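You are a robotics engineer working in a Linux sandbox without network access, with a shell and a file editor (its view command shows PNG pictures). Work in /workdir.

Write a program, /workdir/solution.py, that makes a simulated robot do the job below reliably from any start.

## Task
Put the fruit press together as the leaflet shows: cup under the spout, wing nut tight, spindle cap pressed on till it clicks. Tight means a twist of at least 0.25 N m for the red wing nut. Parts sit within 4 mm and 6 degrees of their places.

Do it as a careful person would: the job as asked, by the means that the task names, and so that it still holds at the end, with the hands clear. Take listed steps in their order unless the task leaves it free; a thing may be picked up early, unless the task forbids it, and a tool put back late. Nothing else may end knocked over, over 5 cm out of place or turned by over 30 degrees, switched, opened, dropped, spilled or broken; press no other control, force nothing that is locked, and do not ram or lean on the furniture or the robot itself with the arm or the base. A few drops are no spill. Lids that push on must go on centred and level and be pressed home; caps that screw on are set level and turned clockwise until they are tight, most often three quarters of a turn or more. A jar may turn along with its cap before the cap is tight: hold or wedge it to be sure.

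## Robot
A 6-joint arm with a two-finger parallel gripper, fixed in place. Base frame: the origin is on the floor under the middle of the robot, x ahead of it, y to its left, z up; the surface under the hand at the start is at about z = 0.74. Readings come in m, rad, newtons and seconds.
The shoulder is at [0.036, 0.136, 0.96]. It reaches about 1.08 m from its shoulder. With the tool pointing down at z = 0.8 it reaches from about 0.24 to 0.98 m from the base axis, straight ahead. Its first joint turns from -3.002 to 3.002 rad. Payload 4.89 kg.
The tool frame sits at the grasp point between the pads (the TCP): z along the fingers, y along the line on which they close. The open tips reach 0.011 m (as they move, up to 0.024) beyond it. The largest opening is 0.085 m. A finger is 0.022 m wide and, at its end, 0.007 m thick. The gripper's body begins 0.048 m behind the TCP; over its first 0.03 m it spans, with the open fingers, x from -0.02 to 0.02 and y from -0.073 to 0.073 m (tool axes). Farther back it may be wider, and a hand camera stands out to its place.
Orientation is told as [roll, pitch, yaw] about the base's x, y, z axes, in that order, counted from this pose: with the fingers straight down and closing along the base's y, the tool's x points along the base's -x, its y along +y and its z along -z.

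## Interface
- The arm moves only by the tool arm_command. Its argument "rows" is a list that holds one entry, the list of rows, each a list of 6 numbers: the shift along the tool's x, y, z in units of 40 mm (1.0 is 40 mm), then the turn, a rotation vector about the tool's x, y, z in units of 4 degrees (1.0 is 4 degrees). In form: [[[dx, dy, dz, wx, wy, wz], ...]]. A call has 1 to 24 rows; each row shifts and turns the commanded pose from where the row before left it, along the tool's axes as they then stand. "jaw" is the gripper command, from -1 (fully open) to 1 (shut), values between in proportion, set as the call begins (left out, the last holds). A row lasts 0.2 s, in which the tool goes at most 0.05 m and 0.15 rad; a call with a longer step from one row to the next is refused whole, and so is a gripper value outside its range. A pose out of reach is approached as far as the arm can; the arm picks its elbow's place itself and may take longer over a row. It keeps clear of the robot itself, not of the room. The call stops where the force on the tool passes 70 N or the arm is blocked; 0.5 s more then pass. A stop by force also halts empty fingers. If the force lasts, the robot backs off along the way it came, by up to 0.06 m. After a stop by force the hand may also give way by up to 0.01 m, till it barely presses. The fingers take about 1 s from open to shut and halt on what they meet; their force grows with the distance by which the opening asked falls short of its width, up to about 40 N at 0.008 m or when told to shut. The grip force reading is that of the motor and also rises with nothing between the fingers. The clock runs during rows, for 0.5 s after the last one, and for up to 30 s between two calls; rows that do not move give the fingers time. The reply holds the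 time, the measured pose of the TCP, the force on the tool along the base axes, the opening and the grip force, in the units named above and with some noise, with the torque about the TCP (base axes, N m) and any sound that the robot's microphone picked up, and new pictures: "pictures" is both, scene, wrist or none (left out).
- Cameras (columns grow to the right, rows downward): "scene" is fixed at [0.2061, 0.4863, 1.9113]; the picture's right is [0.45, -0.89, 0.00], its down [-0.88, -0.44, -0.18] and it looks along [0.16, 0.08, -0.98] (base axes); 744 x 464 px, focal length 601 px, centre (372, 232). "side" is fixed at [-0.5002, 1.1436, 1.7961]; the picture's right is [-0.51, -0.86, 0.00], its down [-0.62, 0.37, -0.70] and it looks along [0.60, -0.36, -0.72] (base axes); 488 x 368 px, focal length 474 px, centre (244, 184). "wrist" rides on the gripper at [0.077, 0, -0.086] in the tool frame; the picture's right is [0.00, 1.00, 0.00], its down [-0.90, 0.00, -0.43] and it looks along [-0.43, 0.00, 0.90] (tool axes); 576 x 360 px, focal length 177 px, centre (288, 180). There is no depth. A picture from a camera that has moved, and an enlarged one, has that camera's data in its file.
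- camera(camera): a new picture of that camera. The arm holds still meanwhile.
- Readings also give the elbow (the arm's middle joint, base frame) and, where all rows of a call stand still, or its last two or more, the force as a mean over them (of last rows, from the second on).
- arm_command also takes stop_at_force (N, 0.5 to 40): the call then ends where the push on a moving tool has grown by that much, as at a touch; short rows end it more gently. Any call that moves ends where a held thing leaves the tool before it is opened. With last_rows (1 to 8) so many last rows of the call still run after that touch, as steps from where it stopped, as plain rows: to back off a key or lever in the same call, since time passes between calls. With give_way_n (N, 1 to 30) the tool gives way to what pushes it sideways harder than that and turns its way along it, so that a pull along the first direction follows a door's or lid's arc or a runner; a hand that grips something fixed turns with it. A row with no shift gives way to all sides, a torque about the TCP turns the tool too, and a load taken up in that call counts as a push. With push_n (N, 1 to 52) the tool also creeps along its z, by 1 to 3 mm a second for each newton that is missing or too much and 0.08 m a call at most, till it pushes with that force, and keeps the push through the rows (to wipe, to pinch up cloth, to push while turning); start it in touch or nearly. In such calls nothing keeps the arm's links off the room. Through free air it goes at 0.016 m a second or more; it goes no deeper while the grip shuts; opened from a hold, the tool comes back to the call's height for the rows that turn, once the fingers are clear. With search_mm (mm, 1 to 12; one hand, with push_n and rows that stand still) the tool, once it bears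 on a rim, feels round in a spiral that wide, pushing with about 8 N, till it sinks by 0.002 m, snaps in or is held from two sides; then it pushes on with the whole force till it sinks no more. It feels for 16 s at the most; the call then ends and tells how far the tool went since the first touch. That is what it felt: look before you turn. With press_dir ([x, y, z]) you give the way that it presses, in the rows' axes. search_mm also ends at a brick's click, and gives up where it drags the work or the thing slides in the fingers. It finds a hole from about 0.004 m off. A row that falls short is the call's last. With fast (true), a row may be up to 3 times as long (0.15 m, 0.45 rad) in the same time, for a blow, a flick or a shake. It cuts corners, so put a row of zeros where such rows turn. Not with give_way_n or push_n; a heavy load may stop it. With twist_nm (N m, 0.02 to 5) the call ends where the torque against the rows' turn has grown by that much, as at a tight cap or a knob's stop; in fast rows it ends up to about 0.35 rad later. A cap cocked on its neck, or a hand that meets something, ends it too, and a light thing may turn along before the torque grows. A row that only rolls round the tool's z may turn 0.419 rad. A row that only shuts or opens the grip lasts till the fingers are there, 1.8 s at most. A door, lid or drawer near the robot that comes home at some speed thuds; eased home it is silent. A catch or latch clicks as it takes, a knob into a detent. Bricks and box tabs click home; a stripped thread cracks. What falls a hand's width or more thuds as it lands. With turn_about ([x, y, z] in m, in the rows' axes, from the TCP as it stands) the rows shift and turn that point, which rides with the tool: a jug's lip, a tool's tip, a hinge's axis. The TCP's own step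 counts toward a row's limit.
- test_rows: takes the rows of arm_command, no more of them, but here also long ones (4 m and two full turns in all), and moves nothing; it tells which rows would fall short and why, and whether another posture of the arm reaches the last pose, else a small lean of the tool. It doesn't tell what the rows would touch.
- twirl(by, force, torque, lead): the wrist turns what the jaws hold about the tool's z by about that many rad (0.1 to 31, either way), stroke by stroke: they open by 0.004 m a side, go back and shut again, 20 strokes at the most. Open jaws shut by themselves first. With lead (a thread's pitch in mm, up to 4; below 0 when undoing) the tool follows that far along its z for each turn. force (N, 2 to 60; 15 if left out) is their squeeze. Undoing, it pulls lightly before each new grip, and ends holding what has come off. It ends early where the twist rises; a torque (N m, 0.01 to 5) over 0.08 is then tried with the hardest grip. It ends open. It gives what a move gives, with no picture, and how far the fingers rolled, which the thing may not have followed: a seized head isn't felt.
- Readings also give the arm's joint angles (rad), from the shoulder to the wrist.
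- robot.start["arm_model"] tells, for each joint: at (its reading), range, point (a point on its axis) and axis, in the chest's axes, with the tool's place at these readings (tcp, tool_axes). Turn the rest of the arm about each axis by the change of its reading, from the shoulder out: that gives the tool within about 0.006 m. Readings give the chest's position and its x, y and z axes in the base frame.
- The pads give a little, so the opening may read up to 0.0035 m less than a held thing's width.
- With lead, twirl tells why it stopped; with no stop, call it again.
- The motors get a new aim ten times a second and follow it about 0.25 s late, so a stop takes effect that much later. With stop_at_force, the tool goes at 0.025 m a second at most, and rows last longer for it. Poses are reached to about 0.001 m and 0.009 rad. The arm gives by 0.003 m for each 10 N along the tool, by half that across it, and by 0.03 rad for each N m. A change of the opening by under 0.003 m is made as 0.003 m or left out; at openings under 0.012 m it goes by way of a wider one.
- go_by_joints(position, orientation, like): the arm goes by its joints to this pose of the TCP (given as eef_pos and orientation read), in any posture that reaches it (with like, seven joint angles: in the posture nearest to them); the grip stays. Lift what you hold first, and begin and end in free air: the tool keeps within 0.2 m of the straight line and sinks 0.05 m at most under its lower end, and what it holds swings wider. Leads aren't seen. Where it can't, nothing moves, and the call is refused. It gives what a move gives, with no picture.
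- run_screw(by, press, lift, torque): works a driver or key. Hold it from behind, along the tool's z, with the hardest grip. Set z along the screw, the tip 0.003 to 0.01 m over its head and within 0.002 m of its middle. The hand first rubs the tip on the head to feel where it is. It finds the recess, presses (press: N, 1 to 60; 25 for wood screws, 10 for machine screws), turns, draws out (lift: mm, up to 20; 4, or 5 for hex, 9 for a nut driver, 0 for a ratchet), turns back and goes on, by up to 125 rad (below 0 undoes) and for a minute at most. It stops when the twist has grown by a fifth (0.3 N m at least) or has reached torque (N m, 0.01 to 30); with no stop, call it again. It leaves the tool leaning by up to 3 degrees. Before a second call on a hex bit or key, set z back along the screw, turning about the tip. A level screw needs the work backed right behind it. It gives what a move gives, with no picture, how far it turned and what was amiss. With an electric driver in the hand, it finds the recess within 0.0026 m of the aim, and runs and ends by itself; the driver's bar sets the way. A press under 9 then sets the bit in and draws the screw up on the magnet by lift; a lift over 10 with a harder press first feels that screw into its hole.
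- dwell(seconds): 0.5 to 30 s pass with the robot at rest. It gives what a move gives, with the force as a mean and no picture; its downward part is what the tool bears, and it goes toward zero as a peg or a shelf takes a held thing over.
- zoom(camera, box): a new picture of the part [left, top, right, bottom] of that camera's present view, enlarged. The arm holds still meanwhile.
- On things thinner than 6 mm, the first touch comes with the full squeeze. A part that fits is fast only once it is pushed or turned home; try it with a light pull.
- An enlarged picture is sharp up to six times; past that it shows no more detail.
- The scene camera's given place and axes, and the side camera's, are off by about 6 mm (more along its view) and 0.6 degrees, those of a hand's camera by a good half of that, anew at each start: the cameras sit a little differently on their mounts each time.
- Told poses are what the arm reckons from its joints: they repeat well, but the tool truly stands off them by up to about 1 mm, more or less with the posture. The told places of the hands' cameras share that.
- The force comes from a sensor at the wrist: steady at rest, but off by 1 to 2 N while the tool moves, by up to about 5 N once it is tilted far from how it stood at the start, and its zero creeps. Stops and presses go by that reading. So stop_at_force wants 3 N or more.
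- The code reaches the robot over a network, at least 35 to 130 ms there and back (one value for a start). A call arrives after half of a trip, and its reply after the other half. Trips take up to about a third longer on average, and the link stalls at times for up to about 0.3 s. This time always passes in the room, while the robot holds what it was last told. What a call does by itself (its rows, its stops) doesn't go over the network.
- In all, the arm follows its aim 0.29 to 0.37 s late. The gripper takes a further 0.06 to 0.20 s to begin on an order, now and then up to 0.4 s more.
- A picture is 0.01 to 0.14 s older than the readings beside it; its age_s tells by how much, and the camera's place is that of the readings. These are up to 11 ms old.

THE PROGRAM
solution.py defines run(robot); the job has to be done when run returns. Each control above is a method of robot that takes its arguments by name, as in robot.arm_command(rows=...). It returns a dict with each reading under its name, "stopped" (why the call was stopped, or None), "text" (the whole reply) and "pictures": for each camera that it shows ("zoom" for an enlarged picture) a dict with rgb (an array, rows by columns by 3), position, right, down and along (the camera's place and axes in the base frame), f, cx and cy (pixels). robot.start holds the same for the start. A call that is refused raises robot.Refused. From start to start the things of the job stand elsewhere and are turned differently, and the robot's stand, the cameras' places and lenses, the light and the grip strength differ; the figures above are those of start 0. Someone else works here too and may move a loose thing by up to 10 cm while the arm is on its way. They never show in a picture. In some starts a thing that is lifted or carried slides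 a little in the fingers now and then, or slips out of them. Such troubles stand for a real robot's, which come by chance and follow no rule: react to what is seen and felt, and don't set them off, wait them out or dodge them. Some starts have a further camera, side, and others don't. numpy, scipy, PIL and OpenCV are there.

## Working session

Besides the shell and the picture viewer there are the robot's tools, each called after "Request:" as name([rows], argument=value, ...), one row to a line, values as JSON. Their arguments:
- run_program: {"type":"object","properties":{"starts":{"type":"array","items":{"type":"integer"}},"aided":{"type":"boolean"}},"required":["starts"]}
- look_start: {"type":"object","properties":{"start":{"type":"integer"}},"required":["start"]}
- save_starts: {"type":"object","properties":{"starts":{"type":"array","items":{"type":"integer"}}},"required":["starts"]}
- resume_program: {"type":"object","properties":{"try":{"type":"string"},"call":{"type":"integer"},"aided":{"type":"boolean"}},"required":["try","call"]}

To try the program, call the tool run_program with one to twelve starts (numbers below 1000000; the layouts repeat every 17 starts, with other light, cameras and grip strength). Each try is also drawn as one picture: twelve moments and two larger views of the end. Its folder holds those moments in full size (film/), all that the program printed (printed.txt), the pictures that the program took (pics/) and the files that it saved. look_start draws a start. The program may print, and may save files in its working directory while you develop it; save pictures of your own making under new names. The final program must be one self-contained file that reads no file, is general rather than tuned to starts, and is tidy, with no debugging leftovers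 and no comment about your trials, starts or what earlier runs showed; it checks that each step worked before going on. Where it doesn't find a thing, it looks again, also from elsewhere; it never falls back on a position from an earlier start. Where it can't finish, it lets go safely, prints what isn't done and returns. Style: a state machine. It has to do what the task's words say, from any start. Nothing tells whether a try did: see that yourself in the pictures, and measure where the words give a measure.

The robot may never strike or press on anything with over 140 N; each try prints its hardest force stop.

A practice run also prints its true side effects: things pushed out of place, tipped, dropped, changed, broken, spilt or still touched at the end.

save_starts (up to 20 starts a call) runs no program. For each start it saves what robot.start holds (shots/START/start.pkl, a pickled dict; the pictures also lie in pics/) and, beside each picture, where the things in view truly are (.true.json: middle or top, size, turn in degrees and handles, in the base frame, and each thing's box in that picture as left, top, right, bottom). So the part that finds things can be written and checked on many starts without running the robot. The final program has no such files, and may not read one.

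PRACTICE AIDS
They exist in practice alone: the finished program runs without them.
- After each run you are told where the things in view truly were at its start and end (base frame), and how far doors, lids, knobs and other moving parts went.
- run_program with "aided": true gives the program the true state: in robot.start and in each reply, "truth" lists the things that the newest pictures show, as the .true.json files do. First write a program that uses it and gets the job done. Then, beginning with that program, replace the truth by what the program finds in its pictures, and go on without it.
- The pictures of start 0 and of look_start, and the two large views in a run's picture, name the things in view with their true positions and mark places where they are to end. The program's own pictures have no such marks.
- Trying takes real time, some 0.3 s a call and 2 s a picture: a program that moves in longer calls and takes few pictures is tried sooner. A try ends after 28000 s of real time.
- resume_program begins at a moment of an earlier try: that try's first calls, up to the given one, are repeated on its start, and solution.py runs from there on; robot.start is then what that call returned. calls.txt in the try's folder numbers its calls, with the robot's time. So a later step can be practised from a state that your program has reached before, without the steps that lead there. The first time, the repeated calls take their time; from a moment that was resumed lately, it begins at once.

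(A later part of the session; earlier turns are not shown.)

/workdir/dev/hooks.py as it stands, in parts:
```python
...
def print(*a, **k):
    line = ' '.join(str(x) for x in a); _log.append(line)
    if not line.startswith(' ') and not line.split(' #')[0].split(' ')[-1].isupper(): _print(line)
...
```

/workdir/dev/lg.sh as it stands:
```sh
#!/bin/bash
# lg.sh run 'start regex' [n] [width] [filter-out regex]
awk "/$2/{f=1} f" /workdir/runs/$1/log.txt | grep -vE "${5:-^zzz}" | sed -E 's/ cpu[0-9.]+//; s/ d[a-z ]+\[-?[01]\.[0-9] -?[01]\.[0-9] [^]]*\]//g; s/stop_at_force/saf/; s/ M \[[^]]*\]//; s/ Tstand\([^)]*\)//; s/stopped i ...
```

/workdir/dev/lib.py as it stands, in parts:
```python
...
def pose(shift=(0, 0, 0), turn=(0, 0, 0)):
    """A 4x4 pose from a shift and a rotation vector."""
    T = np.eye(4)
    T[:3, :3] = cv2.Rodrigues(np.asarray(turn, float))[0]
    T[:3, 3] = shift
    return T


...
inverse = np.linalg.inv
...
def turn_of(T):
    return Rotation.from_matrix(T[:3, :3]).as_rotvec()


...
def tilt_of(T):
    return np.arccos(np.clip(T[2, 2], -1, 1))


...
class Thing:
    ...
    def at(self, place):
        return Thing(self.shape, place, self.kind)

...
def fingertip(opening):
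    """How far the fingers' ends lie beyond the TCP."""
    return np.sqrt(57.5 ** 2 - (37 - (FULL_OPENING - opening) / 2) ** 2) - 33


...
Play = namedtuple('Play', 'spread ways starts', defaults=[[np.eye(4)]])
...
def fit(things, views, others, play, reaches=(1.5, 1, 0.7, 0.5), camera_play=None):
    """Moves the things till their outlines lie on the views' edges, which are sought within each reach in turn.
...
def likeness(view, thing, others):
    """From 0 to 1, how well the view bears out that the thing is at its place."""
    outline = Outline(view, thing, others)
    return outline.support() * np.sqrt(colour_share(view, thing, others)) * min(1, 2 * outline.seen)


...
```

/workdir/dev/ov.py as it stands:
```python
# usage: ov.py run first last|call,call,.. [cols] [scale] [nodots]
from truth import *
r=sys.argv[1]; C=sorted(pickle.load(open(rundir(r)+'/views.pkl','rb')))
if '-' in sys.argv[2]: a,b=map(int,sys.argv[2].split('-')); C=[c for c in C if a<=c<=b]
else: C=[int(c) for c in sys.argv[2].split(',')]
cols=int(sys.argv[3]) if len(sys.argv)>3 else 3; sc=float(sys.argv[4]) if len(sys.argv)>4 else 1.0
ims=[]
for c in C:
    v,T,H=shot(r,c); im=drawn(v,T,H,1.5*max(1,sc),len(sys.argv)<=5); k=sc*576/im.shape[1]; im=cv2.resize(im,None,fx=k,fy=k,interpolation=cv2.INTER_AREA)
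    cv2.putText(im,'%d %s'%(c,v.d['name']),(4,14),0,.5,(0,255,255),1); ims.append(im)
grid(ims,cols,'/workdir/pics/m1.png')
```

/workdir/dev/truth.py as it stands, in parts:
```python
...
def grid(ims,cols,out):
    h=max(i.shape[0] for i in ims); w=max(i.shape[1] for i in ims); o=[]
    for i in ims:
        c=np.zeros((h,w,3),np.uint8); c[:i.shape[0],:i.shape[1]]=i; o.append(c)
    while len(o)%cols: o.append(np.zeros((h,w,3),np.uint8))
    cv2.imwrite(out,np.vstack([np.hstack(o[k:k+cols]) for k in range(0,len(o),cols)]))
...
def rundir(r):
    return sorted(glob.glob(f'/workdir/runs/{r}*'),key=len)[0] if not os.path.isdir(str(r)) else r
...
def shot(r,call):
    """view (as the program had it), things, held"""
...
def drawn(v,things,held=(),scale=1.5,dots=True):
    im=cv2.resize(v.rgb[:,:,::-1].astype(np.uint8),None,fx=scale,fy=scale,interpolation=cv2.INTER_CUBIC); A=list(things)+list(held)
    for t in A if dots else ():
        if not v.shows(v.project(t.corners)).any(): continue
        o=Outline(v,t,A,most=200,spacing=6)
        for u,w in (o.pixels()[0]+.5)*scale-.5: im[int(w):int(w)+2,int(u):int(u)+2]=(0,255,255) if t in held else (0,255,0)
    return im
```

Request:
run_program(starts=[0,1,2,3,5,6,7,8,9,14,15,16], aided=true)

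```text
start 0: the program ran to its end; ended at 637 s after 240 calls; force stops 0; side effects: press pan is still touched; picture: runs/016_start0/film.png
truly, at the start (base frame, m): press stand middle [0.318, 0.685, 0.845], turned 45.0 degrees; blue juice cup middle [0.327, 0.474, 0.766], turned -43.0 degrees; white juice pan middle [0.189, 0.947, 0.751], turned -48.0 degrees; hoop cage middle [0.019, 0.813, 0.773], turned 111.0 degrees; stave middle [0.574, 0.613, 0.792], turned -65.0 degrees; stave middle [0.593, 0.572, 0.792], turned -65.0 degrees; stave middle [0.612, 0.532, 0.792], turned -65.0 degrees; stave middle [0.631, 0.491, 0.792], turned -65.0 degrees; stave middle [0.65, 0.45, 0.792], turned -65.0 degrees; stave middle [0.617, 0.634, 0.792], turned -65.0 degrees; stave middle [0.636, 0.593, 0.792], turned -65.0 degrees; stave middle [0.655, 0.552, 0.792], turned -65.0 degrees; stave middle [0.674, 0.511, 0.792], turned -65.0 degrees; stave middle [0.693, 0.471, 0.792], turned -65.0 degrees; half-round pressing board middle [0.423, 0.458, 0.761], turned 40.0 degrees; pressing block middle [0.676, 0.231, 0.759], turned 55.0 degrees
truly, at the end (base frame, m): press stand middle [0.318, 0.686, 0.845], turned 45.0 degrees; blue juice cup middle [0.379, 0.624, 0.782], turned 32.0 degrees; white juice pan middle [0.301, 0.701, 0.975], turned 42.0 degrees; hoop cage middle [0.019, 0.813, 0.773], turned 111.0 degrees; stave middle [0.574, 0.613, 0.792], turned -65.0 degrees; stave middle [0.593, 0.572, 0.792], turned -65.0 degrees; stave middle [0.612, 0.532, 0.792], turned -65.0 degrees; stave middle [0.631, 0.491, 0.792], turned -65.0 degrees; stave middle [0.65, 0.45, 0.792], turned -65.0 degrees; stave middle [0.617, 0.634, 0.792],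 turned -65.0 degrees; stave middle [0.636, 0.593, 0.792], turned -65.0 degrees; stave middle [0.655, 0.552, 0.792], turned -65.0 degrees; stave middle [0.674, 0.511, 0.792], turned -65.0 degrees; stave middle [0.693, 0.471, 0.792], turned -65.0 degrees; half-round pressing board middle [0.423, 0.458, 0.761], turned 40.0 degrees; pressing block middle [0.676, 0.231, 0.759], turned 55.0 degrees
Giving up: lined the part up too often.
fitted 1

start 1: the program ran to its end; ended at 552 s after 234 calls; force stops 0; side effects: press pan is still touched; picture: runs/016_start1/film.png
truly, at the start (base frame, m): press stand middle [0.364, 0.713, 0.845], turned 142.0 degrees; blue juice cup middle [0.391, 0.452, 0.766], turned -176.0 degrees; white juice pan middle [0.181, 0.973, 0.751], turned -166.0 degrees; hoop cage middle [-0.041, 0.833, 0.773], turned 71.0 degrees; stave middle [0.546, 0.634, 0.792], turned -54.0 degrees; stave middle [0.572, 0.597, 0.792], turned -54.0 degrees; stave middle [0.599, 0.561, 0.792], turned -54.0 degrees; stave middle [0.625, 0.524, 0.792], turned -54.0 degrees; stave middle [0.651, 0.487, 0.792], turned -54.0 degrees; stave middle [0.585, 0.662, 0.792], turned -54.0 degrees; stave middle [0.612, 0.625, 0.792], turned -54.0 degrees; stave middle [0.638, 0.589, 0.792], turned -54.0 degrees; stave middle [0.664, 0.552, 0.792], turned -54.0 degrees; stave middle [0.69, 0.515, 0.792], turned -54.0 degrees; half-round pressing board middle [0.486, 0.499, 0.761], turned -40.0 degrees; pressing block middle [0.477, 0.318, 0.759], turned -127.0 degrees
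truly, at the end (base frame, m): press stand middle [0.364, 0.713, 0.845], turned 142.0 degrees; blue juice cup middle [0.416, 0.779, 0.782], turned -154.0 degrees; white juice pan middle [0.355, 0.693, 0.974], turned 142.0 degrees; hoop cage middle [-0.041, 0.833, 0.773], turned 71.0 degrees; stave middle [0.546, 0.634, 0.792], turned -54.0 degrees; stave middle [0.572, 0.597, 0.792], turned -54.0 degrees; stave middle [0.599, 0.561, 0.792], turned -54.0 degrees; stave middle [0.625, 0.524, 0.792], turned -54.0 degrees; stave middle [0.651, 0.487, 0.792], turned -54.0 degrees; stave middle [0.585, 0.662, 0.792], turned -54.0 degrees; stave middle [0.612, 0.625, 0.792], turned -54.0 degrees; stave middle [0.638, 0.589, 0.792], turned -54.0 degrees; stave middle [0.664, 0.552, 0.792], turned -54.0 degrees; stave middle [0.69, 0.515, 0.792], turned -54.0 degrees; half-round pressing board middle [0.486, 0.499, 0.761], turned -40.0 degrees; pressing block middle [0.477, 0.318, 0.759], turned -127.0 degrees
Giving up: lined the part up too often.
fitted 1

start 2: the simulator could not run this start; take another

start 3: the program ran to its end; ended at 609 s after 253 calls; force stops 0; side effects: press pan is still touched; picture: runs/016_start3/film.png
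truly, at the start (base frame, m): press stand middle [0.502, 0.671, 0.845], turned -86.0 degrees; blue juice cup middle [0.464, 0.444, 0.766], turned -51.0 degrees; white juice pan middle [0.29, 0.938, 0.751], turned -40.0 degrees; hoop cage middle [0.222, 0.714, 0.773], turned 138.0 degrees; stave middle [0.679, 0.58, 0.792], turned -47.0 degrees; stave middle [0.709, 0.547, 0.792], turned -47.0 degrees; stave middle [0.74, 0.514, 0.792], turned -47.0 degrees; stave middle [0.77, 0.481, 0.792], turned -47.0 degrees; stave middle [0.801, 0.448, 0.792], turned -47.0 degrees; stave middle [0.714, 0.612, 0.792], turned -47.0 degrees; stave middle [0.745, 0.579, 0.792], turned -47.0 degrees; stave middle [0.775, 0.546, 0.792], turned -47.0 degrees; stave middle [0.806, 0.513, 0.792], turned -47.0 degrees; stave middle [0.836, 0.48, 0.792], turned -47.0 degrees; half-round pressing board middle [0.623, 0.481, 0.761], turned -60.0 degrees; pressing block middle [0.671, 0.185, 0.759], turned -117.0 degrees
truly, at the end (base frame, m): press stand middle [0.482, 0.651, 0.845], turned -95.0 degrees; blue juice cup middle [0.398, 0.657, 0.782], turned -85.0 degrees; white juice pan middle [0.508, 0.65, 0.971], turned -88.0 degrees; hoop cage middle [0.222, 0.714, 0.773], turned 138.0 degrees; stave middle [0.679, 0.58, 0.792], turned -47.0 degrees; stave middle [0.709, 0.547, 0.792], turned -47.0 degrees; stave middle [0.74, 0.514, 0.792], turned -47.0 degrees; stave middle [0.77, 0.481, 0.792], turned -47.0 degrees; stave middle [0.801, 0.448, 0.792], turned -47.0 degrees; stave middle [0.714, 0.612, 0.792], turned -47.0 degrees; stave middle [0.745, 0.579, 0.792], turned -47.0 degrees; stave middle [0.775, 0.546, 0.792], turned -47.0 degrees; stave middle [0.806, 0.513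, 0.792], turned -47.0 degrees; stave middle [0.836, 0.48, 0.792], turned -47.0 degrees; half-round pressing board middle [0.623, 0.481, 0.761], turned -60.0 degrees; pressing block middle [0.671, 0.185, 0.759], turned -117.0 degrees
Giving up: lined the part up too often.
fitted 1

start 5: the program did not end by itself; ended at 75 s after 15 calls; force stops 0; side effects: none; picture: runs/016_start5/film.png
truly, at the start (base frame, m): press stand middle [0.44, 0.716, 0.845], turned 146.0 degrees; blue juice cup middle [0.623, 0.34, 0.766], turned -85.0 degrees; white juice pan middle [0.341, 0.971, 0.751], turned -126.0 degrees; hoop cage middle [0.17, 0.84, 0.773], turned 74.0 degrees; stave middle [0.68, 0.595, 0.792], turned -45.0 degrees; stave middle [0.711, 0.563, 0.792], turned -45.0 degrees; stave middle [0.743, 0.531, 0.792], turned -45.0 degrees; stave middle [0.775, 0.499, 0.792], turned -45.0 degrees; stave middle [0.807, 0.467, 0.792], turned -45.0 degrees; stave middle [0.713, 0.629, 0.792], turned -45.0 degrees; stave middle [0.745, 0.597, 0.792], turned -45.0 degrees; stave middle [0.777, 0.565, 0.792], turned -45.0 degrees; stave middle [0.809, 0.533, 0.792], turned -45.0 degrees; stave middle [0.841, 0.501, 0.792], turned -45.0 degrees; half-round pressing board middle [0.858, 0.355, 0.761], turned 27.0 degrees; pressing block middle [0.877, 0.607, 0.759], turned -121.0 degrees
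truly, at the end (base frame, m): press stand middle [0.44, 0.716, 0.845], turned 146.0 degrees; blue juice cup middle [0.623, 0.34, 0.766], turned -85.0 degrees; white juice pan middle [0.341, 0.971, 0.751], turned -126.0 degrees; hoop cage middle [0.17, 0.84, 0.773], turned 74.0 degrees; stave middle [0.68, 0.595, 0.792], turned -45.0 degrees; stave middle [0.711, 0.563, 0.792], turned -45.0 degrees; stave middle [0.743, 0.531, 0.792], turned -45.0 degrees; stave middle [0.775, 0.499, 0.792], turned -45.0 degrees; stave middle [0.807, 0.467, 0.792], turned -45.0 degrees; stave middle [0.713, 0.629, 0.792], turned -45.0 degrees; stave middle [0.745, 0.597, 0.792], turned -45.0 degrees; stave middle [0.777, 0.565, 0.792], turned -45.0 degrees; stave middle [0.809, 0.533, 0.792], turned -45.0 degrees; stave middle [0.841, 0.501, 0.792], turned -45.0 degrees; half-round pressing board middle [0.858, 0.355, 0.761], turned 27.0 degrees; pressing block middle [0.877, 0.607, 0.759], turned -121.0 degrees

start 6: the program ran to its end; ended at 847 s after 359 calls; force stops 0; side effects: none; picture: runs/016_start6/film.png
truly, at the start (base frame, m): press stand middle [0.476, 0.637, 0.845], turned 37.0 degrees; blue juice cup middle [0.397, 0.392, 0.766], turned -179.0 degrees; white juice pan middle [0.149, 0.958, 0.751], turned -165.0 degrees; hoop cage middle [0.053, 0.752, 0.773], turned -138.0 degrees; stave middle [0.561, 0.465, 0.792], turned -41.0 degrees; stave middle [0.595, 0.435, 0.792], turned -41.0 degrees; stave middle [0.629, 0.406, 0.792], turned -41.0 degrees; stave middle [0.662, 0.376, 0.792], turned -41.0 degrees; stave middle [0.696, 0.346, 0.792], turned -41.0 degrees; stave middle [0.593, 0.501, 0.792], turned -41.0 degrees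; stave middle [0.627, 0.471, 0.792], turned -41.0 degrees; stave middle [0.66, 0.442, 0.792], turned -41.0 degrees; stave middle [0.694, 0.412, 0.792], turned -41.0 degrees; stave middle [0.728, 0.382, 0.792], turned -41.0 degrees; half-round pressing board middle [0.72, 0.487, 0.761], turned 128.0 degrees; pressing block middle [0.809, 0.339, 0.759], turned -56.0 degrees
truly, at the end (base frame, m): press stand middle [0.476, 0.637, 0.845], turned 37.0 degrees; blue juice cup middle [0.527, 0.57, 0.782], turned -47.0 degrees; white juice pan middle [0.462, 0.656, 0.831], turned 36.0 degrees; hoop cage middle [0.452, 0.672, 0.857], turned -180.0 degrees; stave middle [0.488, 0.722, 0.868], turned -36.0 degrees; stave middle [0.451, 0.734, 0.868], turned 0.0 degrees; stave middle [0.51, 0.691, 0.868], turned 108.0 degrees; stave middle [0.415, 0.722, 0.868], turned 36.0 degrees; stave middle [0.51, 0.653, 0.868], turned 72.0 degrees; stave middle [0.392, 0.691, 0.868], turned 72.0 degrees; stave middle [0.488, 0.622, 0.868], turned 36.0 degrees; stave middle [0.392, 0.653, 0.868], turned 108.0 degrees; stave middle [0.452, 0.61, 0.868], turned 0.0 degrees; stave middle [0.415, 0.623, 0.868], turned -36.0 degrees; half-round pressing board middle [0.72, 0.487, 0.761], turned 128.0 degrees; pressing block middle [0.809, 0.339, 0.759], turned -56.0 degrees
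Giving up: the board lies where the hand can't take it.
fitted 13

start 7: the simulator could not run this start; take another

start 8: the program ran to its end; ended at 182 s after 68 calls; force stops 0; side effects: none; picture: runs/016_start8/film.png
truly, at the start (base frame, m): press stand middle [0.432, 0.704, 0.845], turned -49.0 degrees; blue juice cup middle [0.436, 0.456, 0.766], turned -169.0 degrees; white juice pan middle [0.104, 0.958, 0.751], turned -22.0 degrees; hoop cage middle [0.177, 0.713, 0.773], turned -44.0 degrees; stave middle [0.565, 0.653, 0.792], turned -65.0 degrees; stave middle [0.583, 0.612, 0.792], turned -65.0 degrees; stave middle [0.602, 0.572, 0.792], turned -65.0 degrees; stave middle [0.621, 0.531, 0.792], turned -65.0 degrees; stave middle [0.64, 0.49, 0.792], turned -65.0 degrees; stave middle [0.608, 0.673, 0.792], turned -65.0 degrees; stave middle [0.627, 0.632, 0.792], turned -65.0 degrees; stave middle [0.646, 0.592, 0.792], turned -65.0 degrees; stave middle [0.664, 0.551, 0.792], turned -65.0 degrees; stave middle [0.683, 0.51, 0.792], turned -65.0 degrees; half-round pressing board middle [0.518, 0.506, 0.761], turned -49.0 degrees; pressing block middle [0.779, 0.287, 0.759], turned -171.0 degrees
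truly, at the end (base frame, m): press stand middle [0.397, 0.684, 0.845], turned -58.0 degrees; blue juice cup middle [0.325, 0.638, 0.782], turned -166.0 degrees; white juice pan middle [0.104, 0.958, 0.751], turned -22.0 degrees; hoop cage middle [0.177, 0.713, 0.773], turned -44.0 degrees; stave middle [0.565, 0.653, 0.792], turned -65.0 degrees; stave middle [0.583, 0.612, 0.792], turned -65.0 degrees; stave middle [0.602, 0.572, 0.792], turned -65.0 degrees; stave middle [0.621, 0.531, 0.792], turned -65.0 degrees; stave middle [0.64, 0.49, 0.792], turned -65.0 degrees; stave middle [0.608, 0.673, 0.792], turned -65.0 degrees; stave middle [0.627, 0.632, 0.792], turned -65.0 degrees; stave middle [0.646, 0.592, 0.792], turned -65.0 degrees; stave middle [0.664, 0.551, 0.792], turned -65.0 degrees; stave middle [0.683, 0.51, 0.792], turned -65.0 degrees; half-round pressing board middle [0.518, 0.506, 0.761], turned -49.0 degrees; pressing block middle [0.779, 0.287, 0.759], turned -171.0 degrees
Giving up: the pan lies where the hand can't take it.
fitted 1

start 9: the program ran to its end; ended at 651 s after 286 calls; force stops 0; side effects: none; picture: runs/016_start9/film.png
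truly, at the start (base frame, m): press stand middle [0.394, 0.651, 0.845], turned -139.0 degrees; blue juice cup middle [0.373, 0.407, 0.766], turned -9.0 degrees; white juice pan middle [0.174, 0.887, 0.751], turned -139.0 degrees; hoop cage middle [0.127, 0.67, 0.773], turned 47.0 degrees; stave middle [0.564, 0.493, 0.792], turned -45.0 degrees; stave middle [0.596, 0.461, 0.792], turned -45.0 degrees; stave middle [0.627, 0.429, 0.792], turned -45.0 degrees; stave middle [0.659, 0.397, 0.792], turned -45.0 degrees; stave middle [0.69, 0.365, 0.792], turned -45.0 degrees; stave middle [0.598, 0.527, 0.792], turned -45.0 degrees; stave middle [0.63, 0.494, 0.792], turned -45.0 degrees; stave middle [0.661, 0.462, 0.792], turned -45.0 degrees; stave middle [0.693, 0.43, 0.792], turned -45.0 degrees; stave middle [0.725, 0.398, 0.792], turned -45.0 degrees; half-round pressing board middle [0.741, 0.514, 0.761], turned -127.0 degrees; pressing block middle [0.714, 0.256, 0.759], turned 4.0 degrees
truly, at the end (base frame, m): press stand middle [0.394, 0.651, 0.845], turned -139.0 degrees; blue juice cup middle [0.34, 0.713, 0.782], turned 92.0 degrees; white juice pan middle [0.41, 0.634, 0.838], turned -141.0 degrees; hoop cage middle [0.422, 0.618, 0.863], turned 4.0 degrees; stave middle [0.564, 0.493, 0.792], turned -45.0 degrees; stave middle [0.596, 0.461, 0.792], turned -45.0 degrees; stave middle [0.627, 0.429, 0.792], turned -45.0 degrees; stave middle [0.659, 0.397, 0.792], turned -45.0 degrees; stave middle [0.69, 0.365, 0.792], turned -45.0 degrees; stave middle [0.598, 0.527, 0.792], turned -45.0 degrees; stave middle [0.63, 0.494, 0.792], turned -45.0 degrees; stave middle [0.661, 0.462, 0.792], turned -45.0 degrees; stave middle [0.693, 0.43, 0.792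], turned -45.0 degrees; stave middle [0.725, 0.398, 0.792], turned -45.0 degrees; half-round pressing board middle [0.741, 0.514, 0.761], turned -127.0 degrees; pressing block middle [0.714, 0.256, 0.759], turned 4.0 degrees
Giving up: searched the table too often.
fitted 2

start 14: the program ran to its end; ended at 749 s after 307 calls; force stops 0; side effects: none; picture: runs/016_start14/film.png
truly, at the start (base frame, m): press stand middle [0.549, 0.648, 0.845], turned -44.0 degrees; blue juice cup middle [0.539, 0.448, 0.766], turned 43.0 degrees; white juice pan middle [0.158, 0.907, 0.751], turned -29.0 degrees; hoop cage middle [0.416, 0.857, 0.773], turned -106.0 degrees; stave middle [0.644, 0.559, 0.792], turned -45.0 degrees; stave middle [0.676, 0.528, 0.792], turned -45.0 degrees; stave middle [0.708, 0.496, 0.792], turned -45.0 degrees; stave middle [0.74, 0.464, 0.792], turned -45.0 degrees; stave middle [0.771, 0.432, 0.792], turned -45.0 degrees; stave middle [0.678, 0.593, 0.792], turned -45.0 degrees; stave middle [0.71, 0.561, 0.792], turned -45.0 degrees; stave middle [0.742, 0.53, 0.792], turned -45.0 degrees; stave middle [0.774, 0.498, 0.792], turned -45.0 degrees; stave middle [0.805, 0.466, 0.792], turned -45.0 degrees; half-round pressing board middle [0.609, 0.497, 0.761], turned -40.0 degrees; pressing block middle [0.95, 0.495, 0.759], turned 41.0 degrees
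truly, at the end (base frame, m): press stand middle [0.533, 0.608, 0.845], turned -34.0 degrees; blue juice cup middle [0.487, 0.539, 0.782], turned 76.0 degrees; white juice pan middle [0.546, 0.629, 0.831], turned -33.0 degrees; hoop cage middle [0.556, 0.646, 0.857], turned 146.0 degrees; stave middle [0.591, 0.697, 0.868], turned 146.0 degrees; stave middle [0.614, 0.667, 0.868], turned 110.0 degrees; stave middle [0.554, 0.707, 0.868], turned 2.0 degrees; stave middle [0.616, 0.629, 0.868], turned 74.0 degrees; stave middle [0.518, 0.694, 0.868], turned 38.0 degrees; stave middle [0.595, 0.597, 0.868], turned 39.0 degrees; stave middle [0.497, 0.663, 0.868], turned 74.0 degrees; stave middle [0.559, 0.584, 0.868], turned 3.0 degrees; stave middle [0.498, 0.624, 0.868], turned 111.0 degrees; stave middle [0.522, 0.594, 0.868], turned -34.0 degrees; half-round pressing board middle [0.613, 0.496, 0.761], turned -39.0 degrees; pressing block middle [0.95, 0.495, 0.759], turned 41.0 degrees
Giving up: the board lies where the hand can't take it.
fitted 13

start 15: the program ran to its end; ended at 935 s after 429 calls; force stops 0; side effects: press stave6 is still touched; picture: runs/016_start15/film.png
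truly, at the start (base frame, m): press stand middle [0.403, 0.682, 0.845], turned -73.0 degrees; blue juice cup middle [0.333, 0.478, 0.766], turned 22.0 degrees; white juice pan middle [0.173, 0.984, 0.751], turned -133.0 degrees; hoop cage middle [0.057, 0.819, 0.773], turned -97.0 degrees; stave middle [0.591, 0.608, 0.792], turned -46.0 degrees; stave middle [0.622, 0.576, 0.792], turned -46.0 degrees; stave middle [0.653, 0.543, 0.792], turned -46.0 degrees; stave middle [0.684, 0.511, 0.792], turned -46.0 degrees; stave middle [0.715, 0.478, 0.792], turned -46.0 degrees; stave middle [0.625, 0.641, 0.792], turned -46.0 degrees; stave middle [0.656, 0.609, 0.792], turned -46.0 degrees; stave middle [0.688, 0.577, 0.792], turned -46.0 degrees; stave middle [0.719, 0.544, 0.792], turned -46.0 degrees; stave middle [0.75, 0.512, 0.792], turned -46.0 degrees; half-round pressing board middle [0.516, 0.5, 0.761], turned -53.0 degrees; pressing block middle [0.427, 0.416, 0.759], turned -74.0 degrees
truly, at the end (base frame, m): press stand middle [0.403, 0.682, 0.845], turned -73.0 degrees; blue juice cup middle [0.324, 0.657, 0.782], turned -21.0 degrees; white juice pan middle [0.425, 0.689, 0.831], turned -72.0 degrees; hoop cage middle [0.441, 0.695, 0.857], turned -116.0 degrees; stave middle [0.412, 0.75, 0.868], turned 28.0 degrees; stave middle [0.449, 0.757, 0.868], turned -8.0 degrees; stave middle [0.484, 0.74, 0.868], turned -44.0 degrees; stave middle [0.502, 0.707, 0.868], turned 100.0 degrees; stave middle [0.497, 0.669, 0.868], turned 64.0 degrees; stave middle [0.426, 0.634, 0.969], turned 0.0 degrees; stave middle [0.47, 0.641, 0.868], turned 28.0 degrees; stave middle [0.385, 0.722, 0.868], turned 64.0 degrees; stave middle [0.38, 0.684, 0.868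], turned 100.0 degrees; stave middle [0.75, 0.512, 0.792], turned -46.0 degrees; half-round pressing board middle [0.516, 0.5, 0.761], turned -53.0 degrees; pressing block middle [0.427, 0.416, 0.759], turned -74.0 degrees
Giving up: lined the part up too often.
fitted 11

start 16: the program ran to its end; ended at 1051 s after 461 calls; force stops 0; side effects: none; picture: runs/016_start16/film.png
truly, at the start (base frame, m): press stand middle [0.494, 0.693, 0.845], turned 118.0 degrees; blue juice cup middle [0.491, 0.426, 0.766], turned 68.0 degrees; white juice pan middle [0.284, 0.941, 0.751], turned 33.0 degrees; hoop cage middle [0.114, 0.809, 0.773], turned -112.0 degrees; stave middle [0.643, 0.567, 0.792], turned -30.0 degrees; stave middle [0.682, 0.544, 0.792], turned -30.0 degrees; stave middle [0.721, 0.522, 0.792], turned -30.0 degrees; stave middle [0.76, 0.499, 0.792], turned -30.0 degrees; stave middle [0.799, 0.477, 0.792], turned -30.0 degrees; stave middle [0.667, 0.608, 0.792], turned -30.0 degrees; stave middle [0.706, 0.586, 0.792], turned -30.0 degrees; stave middle [0.745, 0.563, 0.792], turned -30.0 degrees; stave middle [0.784, 0.541, 0.792], turned -30.0 degrees; stave middle [0.823, 0.518, 0.792], turned -30.0 degrees; half-round pressing board middle [0.578, 0.529, 0.761], turned -44.0 degrees; pressing block middle [0.646, 0.276, 0.759], turned 3.0 degrees
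truly, at the end (base frame, m): press stand middle [0.494, 0.694, 0.845], turned 118.0 degrees; blue juice cup middle [0.565, 0.732, 0.782], turned 66.0 degrees; white juice pan middle [0.472, 0.682, 0.831], turned 118.0 degrees; hoop cage middle [0.455, 0.672, 0.857], turned -137.0 degrees; stave middle [0.485, 0.727, 0.868], turned -28.0 degrees; stave middle [0.511, 0.699, 0.868], turned 115.0 degrees; stave middle [0.447, 0.734, 0.868], turned 8.0 degrees; stave middle [0.412, 0.717, 0.868], turned 43.0 degrees; stave middle [0.394, 0.684, 0.868], turned 79.0 degrees; stave middle [0.516, 0.661, 0.868], turned 79.0 degrees; stave middle [0.498, 0.627, 0.868], turned 43.0 degrees; stave middle [0.463, 0.611, 0.868], turned 7.0 degrees; stave middle [0.399, 0.645, 0.868], turned 115.0 degrees; stave middle [0.425, 0.617, 0.868], turned -29.0 degrees; half-round pressing board middle [0.578, 0.529, 0.761], turned -44.0 degrees; pressing block middle [0.646, 0.276, 0.759], turned 3.0 degrees
Giving up: the board lies where the hand can't take it.
fitted 13
```

```bash
cd /workdir; ls runs/016_start5 runs/016_start2; cat runs/016_start5/printed.txt | tail -5; tail -3 runs/016_start5/calls.txt; dev/lg.sh 016_start0 'pan CHOOSE' 36 200 'jaw='
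```

```text
runs/016_start2:
pics
printed.txt
solution.py

runs/016_start5:
calls.txt
film
film.png
pics
printed.txt
solution.py
13 39.9 s zoom
14 45.1 s arm_command
15 75.2 s zoom
pan CHOOSE #35-35 pitch 15 tip [65.73 37.95  6.5 ] roll 1.7/-1.5
pan APPROACH #35-39 pan:0.63,0.62 dpan[-2.3 -0.6 0.0 | 0.0 0.0 0.8] Tpan(0.7 0.8 0.0 1 t0)
pan AIM #39-41 pan:0.48 Tpan(0.5 1.7 0.0 1 t0)
   #43 saf=4.00 z31.7 F [1.7, 0.5, 0.0] w22.4/0N 
pan GRASP #41-45
pan CARRY #45-47 stand:0.50 dstand[-2.2 0.6 0.0 | -0.0 0.0 -0.2] Tpan(0.1 -0.4 1.8 2 t2)
pan ALIGN #47-49 pan:0.31,0.31 stand:0.52 Tpan(-0.1 -0.0 2.7 1 t3)
pan ALIGN #49-51 pan:0.31,0.30 stand:0.53 Tpan(-0.3 -1.3 1.6 2 t2)
   #52 saf=3.50 z224.1 F [0.1, -0.2, -1.9] w4.4/37N row 20: touch STOP
   short 112.6
   #54 saf=3.50 z225.0 F [-0.5, -0.3, -1.9] w4.4/37N row 4: touch STOP
   short 113.5
   #56 saf=3.50 z226.4 F [0.7, -0.5, -1.7] w4.4/37N row 4: touch STOP
   short 114.9
   #58 saf=3.50 z226.5 F [-0.2, -1.1, -1.9] w4.4/37N row 4: touch STOP
   short 115.0
   #60 saf=3.50 z226.2 F [-0.1, -0.2, -1.8] w4.4/37N row 4: touch STOP
   short 114.7
   #62 saf=3.50 z224.8 F [-0.6, 0.6, -1.6] w4.4/37N row 5: touch STOP
   short 113.3
   #64 saf=3.50 z226.6 F [0.8, -0.7, -2.3] w4.4/37N row 4: touch STOP
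   short 115.1
   #66 saf=3.50 z226.6 F [0.1, -1.0, -1.7] w4.4/37N row 4: touch STOP
   short 115.1
   #68 saf=3.50 z225.1 F [0.7, 0.0, -2.2] w4.4/37N row 5: touch STOP
   short 113.6
pan INSERT #51-69
pan ALIGN #69-71 pan:0.31,0.31 stand:0.50 Tpan(0.0 1.0 1.6 1 t3)
   #72 saf=3.50 z213.6 F [1.1, -1.6, -1.3] w4.4/36N 
   #73 saf=3.50 z203.8 F [-0.3, -0.3, -2.3] w4.4/37N row 7: touch STOP
   short 92.4
   #75 saf=3.50 z202.4 F [-0.9, -0.9, -2.9] w4.4/37N row 5: touch STOP
   short 91.0
   #77 saf=3.50 z201.4 F [-0.1, -1.3, -2.7] w4.4/36N row 5: touch STOP
   short 90.0
   #79 saf=3.50 z201.5 F [-1.1, -4.1, -2.1] w4.4/37N row 4: touch STOP
```

```bash
cd /workdir; free -m; for s in 0 1 3 6 9 14 15 16; do echo "== $s"; awk '/pan CHOOSE/{f=1} /cage CHOOSE/{exit} f' runs/016_start$s/log.txt | grep -E 'CHOOSE|ALIGN|short|check' | sed -E 's/ cpu[0-9.]+//; s/ Tstand\([^)]*\)//; s/ d[a-z ]+\[[^]]*\]//g; s/pan ALIGN #[0-9-]+//; s/(:[0-9.]+),[0-9.,]+/\1/g; s/   short//' | tr '\n' ' ' | cut -c1-700; echo; done; cd dev; python3 ov.py 016_start0 48,50,70 3 0.9
```

```text
               total        used        free      shared  buff/cache   available
Mem:            3984         294        3757          13         114        3690
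Swap:              0           0           0
== 0
pan CHOOSE #35-35 pitch 15 tip [65.73 37.95  6.5 ] roll 1.7/-1.5  pan:0.31 stand:0.52 Tpan(-0.1 -0.0 2.7 1 t3)  pan:0.31 stand:0.53 Tpan(-0.3 -1.3 1.6 2 t2)  112.6  113.5  114.9  115.0  114.7  113.3  115.1  115.1  113.6  pan:0.31 stand:0.50 Tpan(0.0 1.0 1.6 1 t3)  92.4  91.0  90.0  90.1  90.5  90.2  90.7  88.1  87.5  pan:0.31 stand:0.48 Tpan(-0.1 0.6 2.7 2 t4)  87.0  86.3  86.0  86.7  86.9  87.5  87.5  87.1  86.2  pan:0.31 stand:0.48 Tpan(1.2 1.1 2.7 1 t4)  86.6  82.1  81.2  81.6  80.6  81.5  81.8  81.1  80.4  pan:0.29 stand:0.48 Tpan(0.1 1.0 3.6 2 t4)  88.8  88.8  80.4  81.4  81.4  81.6  81.9  82.9  81.7  pan:0.30 stand:0.47 Tpan(-0.0 0.7 3.7 2 t5)  79.0  31.5  31.2  29.9  29.1  29.8  29.6 

== 1
pan CHOOSE #35-35 pitch -0 tip [-37.95  65.73   6.5 ] roll -1.0/0.1  pan:0.53 stand:0.54 slide[-0.4 0.3 0.1 | 0.3 0.5 0.5] Tpan(-0.1 1.4 0.2 1 t0)  113.5  114.5  115.0  115.5  117.4  117.7  114.9  14.2  15.1  pan:0.54 stand:0.51 slide[-0.5 0.0 0.1 | -0.1 0.7 0.2] Tpan(1.0 -0.6 0.4 1 t0)  44.2  45.3  45.1  45.1  46.8  47.8  47.8  29.8  31.3  pan:0.53 stand:0.57 slide[-0.5 -0.0 -0.1 | -0.1 0.6 0.3] Tpan(1.4 0.7 1.4 1 t1)  36.0  36.2  35.9  37.2  37.5  36.9  38.6  38.6  39.7  pan:0.55 stand:0.53 slide[-0.9 0.1 -0.6 | 0.1 1.7 0.3] Tpan(-0.4 -0.4 1.5 1 t1)  112.5  113.2  114.9  114.7  115.3  117.4  116.5  111.8  113.6  pan:0.54 stand:0.57 slide[-0.0 -0.1 -0.2 | -0.5 0.4 0.1] Tpan(0.8 -0.5 3.5 2 t

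== 3
pan CHOOSE #50-50 pitch -0 tip [37.95 65.73  6.5 ] roll 0.7/1.0  pan:0.39 stand:0.46 slide[2.7 -0.3 2.5 | -0.5 -2.8 0.1] Tpan(-1.2 -0.7 0.0 -5 t0)  pan:0.40 stand:0.48 slide[0.1 -0.1 -0.0 | -0.1 0.1 0.1] Tpan(-0.8 -0.9 1.8 -6 t0)  86.3  10.9  8.8  10.5  11.2  11.8  11.6  11.7  12.9  pan:0.37 stand:0.44 slide[-0.1 0.1 -0.3 | 0.3 0.5 -0.2] Tpan(-0.5 0.6 2.7 -5 t1)  102.2  6.7  7.5  7.8  8.3  9.4  9.4  9.1  9.9  pan:0.39 stand:0.47 slide[-1.1 0.0 -0.8 | 0.3 2.2 0.0] Tpan(-1.5 0.6 1.6 -6 t1)  42.0  38.9  39.8  13.8  14.4  16.1  14.1  13.4  14.0  pan:0.38 stand:0.48 slide[-0.2 -0.0 -0.1 | -0.1 0.4 -0.1] Tpan(-0.5 0.8 2.7 -6 t1)  108.3  106.6  107.8  72.2  73.3  65.7  65.8  43.9  45.1  pan:0.40 st

== 6
pan CHOOSE #53-53 pitch -0 tip [-73.31 -19.64   6.5 ] roll -2.5/-1.5  pan:0.44 stand:0.49 slide[1.8 -0.1 -0.8 | -0.6 -0.7 0.5] Tpan(-1.6 -1.3 2.0 1 t0)  71.2  10.9  1.1    check [-0.6 -0.4 -0.1 | -0.5 -0.2 -1.2] 

== 9
pan CHOOSE #35-35 pitch -0 tip [-65.73 -37.95   6.5 ] roll -0.1/-1.3  pan:0.70 stand:0.64 slide[-0.8 -0.0 -0.4 | -0.2 0.4 0.4] Tpan(-0.9 -1.0 2.0 0 t0)  93.4  92.1  89.5  91.4  92.2  93.7  94.8  95.7  95.2  pan:0.71 stand:0.66 slide[0.1 0.0 -0.1 | 0.2 0.2 0.3] Tpan(-1.1 1.2 1.0 0 t0)  90.5  92.4  92.8  94.1  94.4  96.5  35.7  38.0  38.5  pan:0.58 stand:0.69 slide[-0.4 -0.2 1.5 | -0.3 2.5 0.7] Tpan(-0.5 -0.4 2.2 3 t1)  pan:0.61 stand:0.68 slide[0.2 -0.1 0.3 | 0.0 0.2 0.3] Tpan(-0.5 -0.1 1.1 3 t0)  55.4  55.3  55.9  56.1  58.5  58.0  7.1  9.2  6.5  pan:0.58 stand:0.62 slide[1.7 0.3 0.2 | 1.1 -2.8 0.9] Tpan(-0.3 -0.2 1.1 2 t0)  pan:0.64 stand:0.67 slide[0.5 -0.0 -0.1 | -0.1 -0.1 0.4] Tpan(-0.3 

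== 14
pan CHOOSE #68-68 pitch -0 tip [19.64 73.31  6.5 ] roll 0.4/-0.3  pan:0.68 stand:0.55 slide[0.5 -0.1 -1.0 | -0.2 0.2 -1.5] Tpan(-0.2 -0.8 2.1 -0 t0)  49.4  1.3    check [-1.0 -1.1 0.1 | -0.5 0.3 0.2] 

== 15
pan CHOOSE #35-35 pitch -0 tip [-65.73  37.95   6.5 ] roll 0.9/0.7 pan CHOOSE #48-48 pitch -0 tip [-65.73  37.95   6.5 ] roll 0.9/0.9 pan CHOOSE #54-54 pitch -0 tip [-65.73  37.95   6.5 ] roll 0.9/0.0  pan:0.59 stand:0.60 slide[0.4 -0.0 -2.2 | 0.0 -0.6 -0.8] Tpan(0.6 0.5 3.1 -0 t1)  114.9  115.4  96.2  25.3  24.0  23.5  6.8  1.6    check [-0.9 1.0 -0.0 | 0.3 -0.0 0.6] 

== 16
pan CHOOSE #35-35 pitch -0 tip [ 53.67 -53.67   6.5 ] roll 1.3/0.3  pan:0.66 stand:0.58 slide[-0.8 -0.1 1.3 | -0.2 0.0 -0.3] Tpan(0.7 1.7 0.2 -1 t1)  71.9  71.4  72.8  73.6  73.7  73.9  74.1  75.9  12.4  pan:0.70 stand:0.57 slide[-1.1 0.0 0.2 | -0.1 1.2 -0.5] Tpan(-0.2 1.4 -0.9 -1 t1)  47.8  46.6  47.3  48.4  48.2  47.9  48.9  51.0  51.1  pan:0.68 stand:0.57 slide[-0.4 0.1 -0.1 | 0.1 0.9 -0.1] Tpan(1.1 2.2 -0.0 0 t1)  92.6  37.8  39.9  38.7  24.5  22.4  22.7  20.0  3.0  pan:0.70 stand:0.56 slide[-0.5 -0.1 0.2 | -0.3 0.9 -0.1] Tpan(-0.1 1.2 -1.0 0 t0)  34.4  8.6  9.5  9.6  8.8  10.3  9.9  11.7  8.0  pan:0.73 stand:0.57 slide[-0.3 -0.0 0.1 | 0.0 0.2 -0.2] Tpan(-0.3 1.2 -1.0 0 t1)  35.4  8.3  8
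```

View /workdir/pics/m1.png

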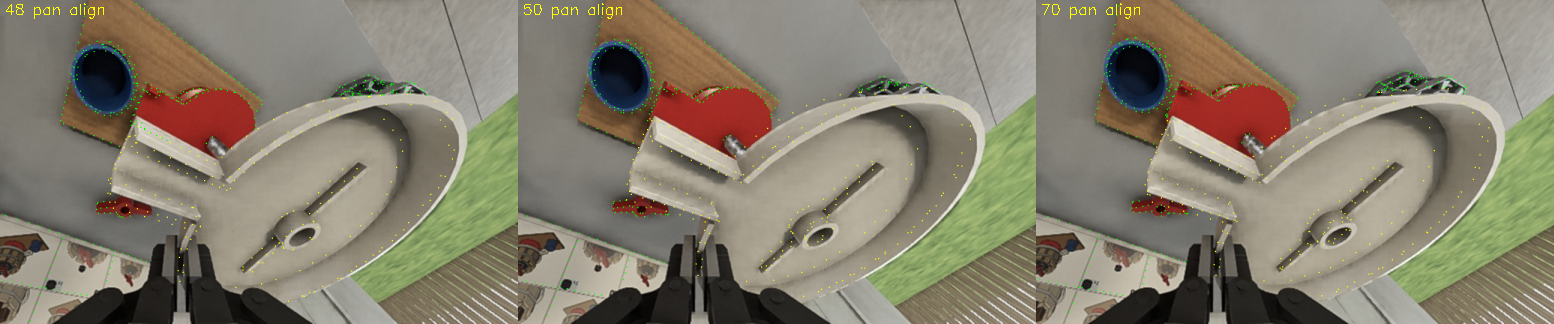

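```bash
cd /workdir; for r in 011_start1 011_start10 011_start11 011_start4 013_start12 013_start14 013_start4; do echo "== $r"; awk '/pan CHOOSE/{f=1} /pan CHECK/{exit} f' runs/$r/log.txt | grep -E 'ALIGN|stop_at|give|short' | tail -n +2 | sed -E 's/ cpu[0-9.]+//; s/ Tstand\([^)]*\)//; s/ d[a-z ]+\[[^]]*\]//g; s/(:[0-9.]+),[0-9.,]+/\1/g; s/ t[0-9.]+ / /; s/stop_at_force/saf/; s/stopped in row//' | cut -c1-130 | head -5; done; echo; dev/lg.sh 016_start1 'pan ALIGN' 1;  awk '/pan ALIGN/{f=1} f' runs/016_start1/log.txt | grep stop_at | head -20 | sed -E 's/ t[0-9.]+ stop_at_force=3.50//; s/stopped in row//; s/w[0-9.]+.[0-9]+N//'
```

```text
== 011_start1
== 011_start10
== 011_start11
== 011_start4
== 013_start12
pan ALIGN #26-28 pan:0.65 stand:0.57 slide[0.2 0.1 -0.6 | 0.0 0.3 -0.1] Tpan(-0.4 0.7 0.8 0 t0)
   #29 saf=3.50 z211.5 F [-1.3, 0.4, -2.5] M [-0.26, -0.26, 0.01] w4.9/23N 
   #30 saf=3.50 z171.1 F [-0.6, 0.2, -2.9] M [-0.18, -0.22, -0.02] w4.9/23N 
   #31 saf=3.50 z154.6 F [-0.2, -1.1, -3.4] M [-0.14, -0.17, 0.02] w4.9/23N  12: touch STOP
   short 44.9
== 013_start14
pan ALIGN #26-28 pan:0.68 stand:0.56 slide[1.4 -0.1 -1.6 | -0.3 0.1 -0.7] Tpan(0.3 -0.3 1.1 -0 t0)
   #29 saf=3.50 z210.6 F [-0.6, 0.2, -3.0] M [-0.24, -0.19, 0.02] w4.0/34N 
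   #30 saf=3.50 z190.2 F [-0.8, -0.8, -2.9] M [-0.23, -0.25, 0.01] w4.0/34N  14: touch STOP
   short 81.8
   #32 saf=3.50 z152.3 F [-1.0, 0.1, -2.9] M [-0.24, -0.23, -0.01] w4.0/35N 
== 013_start4
pan ALIGN #28-30 pan:0.66 stand:0.49 slide[-0.9 -0.5 -1.0 | -0.5 0.3 -0.1] Tpan(0.7 0.0 0.8 -0 t1)
   #31 saf=3.50 z210.8 F [0.3, 0.7, -2.3] M [-0.02, -0.24, 0.02] w4.8/19N 
   #32 saf=3.50 z177.3 F [-0.4, 0.4, -2.9] M [0.05, -0.21, -0.02] w4.8/19N  21: touch STOP
   short 68.8
   #34 saf=3.50 z139.1 F [0.6, 1.1, -2.6] M [-0.06, -0.18, 0.02] w4.8/19N 

pan ALIGN #46-48 pan:0.53,0.53 stand:0.54 slide[-0.4 0.3 0.1 | 0.3 0.5 0.5] Tpan(-0.1 1.4 0.2 1 t0)
   #49 z224.2 F [0.7, -0.5, -2.7] M [0.1, 0.42, 0.01]   18: touch STOP
   #51 z225.2 F [-1.4, -0.1, -1.4] M [0.05, 0.44, -0.01]   4: touch STOP
   #53 z225.7 F [-0.6, 0.0, -2.6] M [0.11, 0.42, 0.05]   4: touch STOP
   #55 z226.2 F [-0.3, 0.1, -2.4] M [0.1, 0.39, 0.04]   4: touch STOP
   #57 z228.1 F [-0.2, 0.2, -2.3] M [0.06, 0.36, 0.03]   4: touch STOP
   #59 z228.4 F [-0.8, -0.3, -2.4] M [0.09, 0.4, 0.0]   4: touch STOP
   #61 z225.6 F [-1.6, 0.2, -3.1] M [0.14, 0.5, 0.06]   6: touch STOP
   #63 z188.3 F [1.1, -0.7, -2.9] M [0.1, 0.4, 0.03]  
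   #64 z148.2 F [0.6, -0.5, -2.5] M [0.09, 0.36, 0.02]  
   #65 z124.9 F [-0.7, -0.9, -3.2] M [0.09, 0.28, -0.02]   16: touch STOP
   #67 z125.8 F [-2.2, 0.0, -4.1] M [0.11, 0.4, 0.02]   3: touch STOP
   #71 z212.9 F [0.6, -0.6, -2.6] M [0.07, 0.36, 0.0]  
   #72 z173.2 F [-1.6, -1.1, -1.5] M [0.06, 0.43, -0.06]  
   #73 z155.4 F [0.1, -0.9, -3.3] M [0.08, 0.43, -0.03]   12: touch STOP
   #75 z156.5 F [-2.4, -1.4, -3.1] M [0.08, 0.5, -0.1]   4: touch STOP
   #77 z156.3 F [-2.5, -1.0, -3.9] M [0.09, 0.51, -0.08]   5: touch STOP
   #79 z156.3 F [-2.1, -0.2, -3.8] M [0.11, 0.47, 0.01]   4: touch STOP
   #81 z158.0 F [-0.2, -0.2, -3.4] M [0.08, 0.45, 0.02]   4: touch STOP
   #83 z159.0 F [-2.2, -1.1, -3.9] M [0.04, 0.48, -0.12]   4: touch STOP
   #85 z159.0 F [-1.6, 0.4, -3.4] M [0.08, 0.48, 0.04]   5: touch STOP
```

```bash
cd /workdir; for s in 0 1 3 6 9 14 15 16; do grep -E 'pan (AIM|CARRY)' runs/016_start$s/log.txt | tail -2 | sed -E 's/ cpu[0-9.]+//; s/ Tstand\([^)]*\)//; s/ d[a-z ]+\[[^]]*\]//g' | tr '\n' ' '; echo; done; cat > dev/pn.py <<'E'
from truth import *
import re
ims=[]
for s in sys.argv[1:]:
    r='016_start'+s; V=pickle.load(open(rundir(r)+'/views.pkl','rb'))
    c=[c for c in V if V[c]['name']=='pan align'][0]
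    v,T,H=shot(r,c); v.screens=v.screens[:1]; p=H[0]; tool=v.d['tool']
    pads=tool@pose((fingertip(v.d['opening'])-8)*Z)
    best=[]
    for a in np.radians([-4,-2,0,2,4]):
      for b in np.radians([-6,-3,0,3,6]):
        for e in np.radians([-3,0,3]):
            h=p.at(pads@pose(turn=(a,e,b))@inverse(pads)@p.place)
            fit([h],[v],(),Play(np.array([5,5,5,.1,.1,.1]),[]),(4,3,2,1.5,1,.7,.5))
            best.append((likeness(v,h,()),h))
    best.sort(key=lambda x:-x[0]); m,h=best[0]; D=inverse(p.place)@h.place
    print(s,c,'%.2f -> %.2f'%(likeness(v,p,()),m),D[:3,3],np.degrees(turn_of(D)),'tilt %.1f'%np.degrees(tilt_of(h.place)))
    im=drawn(v,[],[h],1.3); ims.append(im)
grid(ims,2,'/workdir/pics/m1.png')
E
cd dev; python3 pn.py 0 1 3 9
```

```text
pan AIM #39-41 pan:0.48 Tpan(0.5 1.7 0.0 1 t0) pan CARRY #45-47 stand:0.50 Tpan(0.1 -0.4 1.8 2 t2) 
pan AIM #38-40 pan:0.45 Tpan(0.6 -0.3 -0.0 1 t0) pan CARRY #44-46 stand:0.52 Tpan(0.7 0.7 0.7 2 t1) 
pan AIM #53-55 pan:0.54 Tpan(-1.1 0.3 -0.0 0 t0) pan CARRY #59-61 stand:0.43 Tpan(-0.8 -0.5 9.3 -4 t3) 
pan AIM #56-58 pan:0.38 Tpan(0.7 -0.5 0.0 0 t0) pan CARRY #62-65 stand:0.45 Tpan(1.1 0.4 3.9 1 t1) 
pan AIM #38-40 pan:0.69 Tpan(-0.6 0.0 -0.0 -1 t0) pan CARRY #44-46 stand:0.68 Tpan(-1.5 -0.8 1.7 1 t1) 
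pan AIM #71-73 pan:0.52 Tpan(-0.3 -0.3 0.0 1 t0) pan CARRY #77-79 stand:0.54 Tpan(2.3 1.6 1.7 -2 t1) 
pan AIM #58-60 pan:0.47 Tpan(-1.0 0.8 0.0 -0 t0) pan CARRY #64-66 stand:0.56 Tpan(-0.0 0.8 -0.0 -1 t0) 
pan AIM #38-40 pan:0.47 Tpan(1.8 -0.2 -0.0 -1 t0) pan CARRY #44-46 stand:0.56 Tpan(0.9 0.7 2.0 -1 t1) 
0 48 0.25 -> 0.48 [ 0.19 -1.27  1.12] [-1.82  0.93  0.3 ] tilt 2.5
1 47 0.48 -> 0.50 [-0.17  0.03  0.16] [-0.21  0.03 -0.35] tilt 0.8
3 62 0.41 -> 0.43 [0.16 0.17 0.11] [-0.14 -0.22 -0.99] tilt 2.5
9 47 0.70 -> 0.72 [ 0.13 -0.18  0.02] [ 0.06 -0.06 -0.25] tilt 1.0
```

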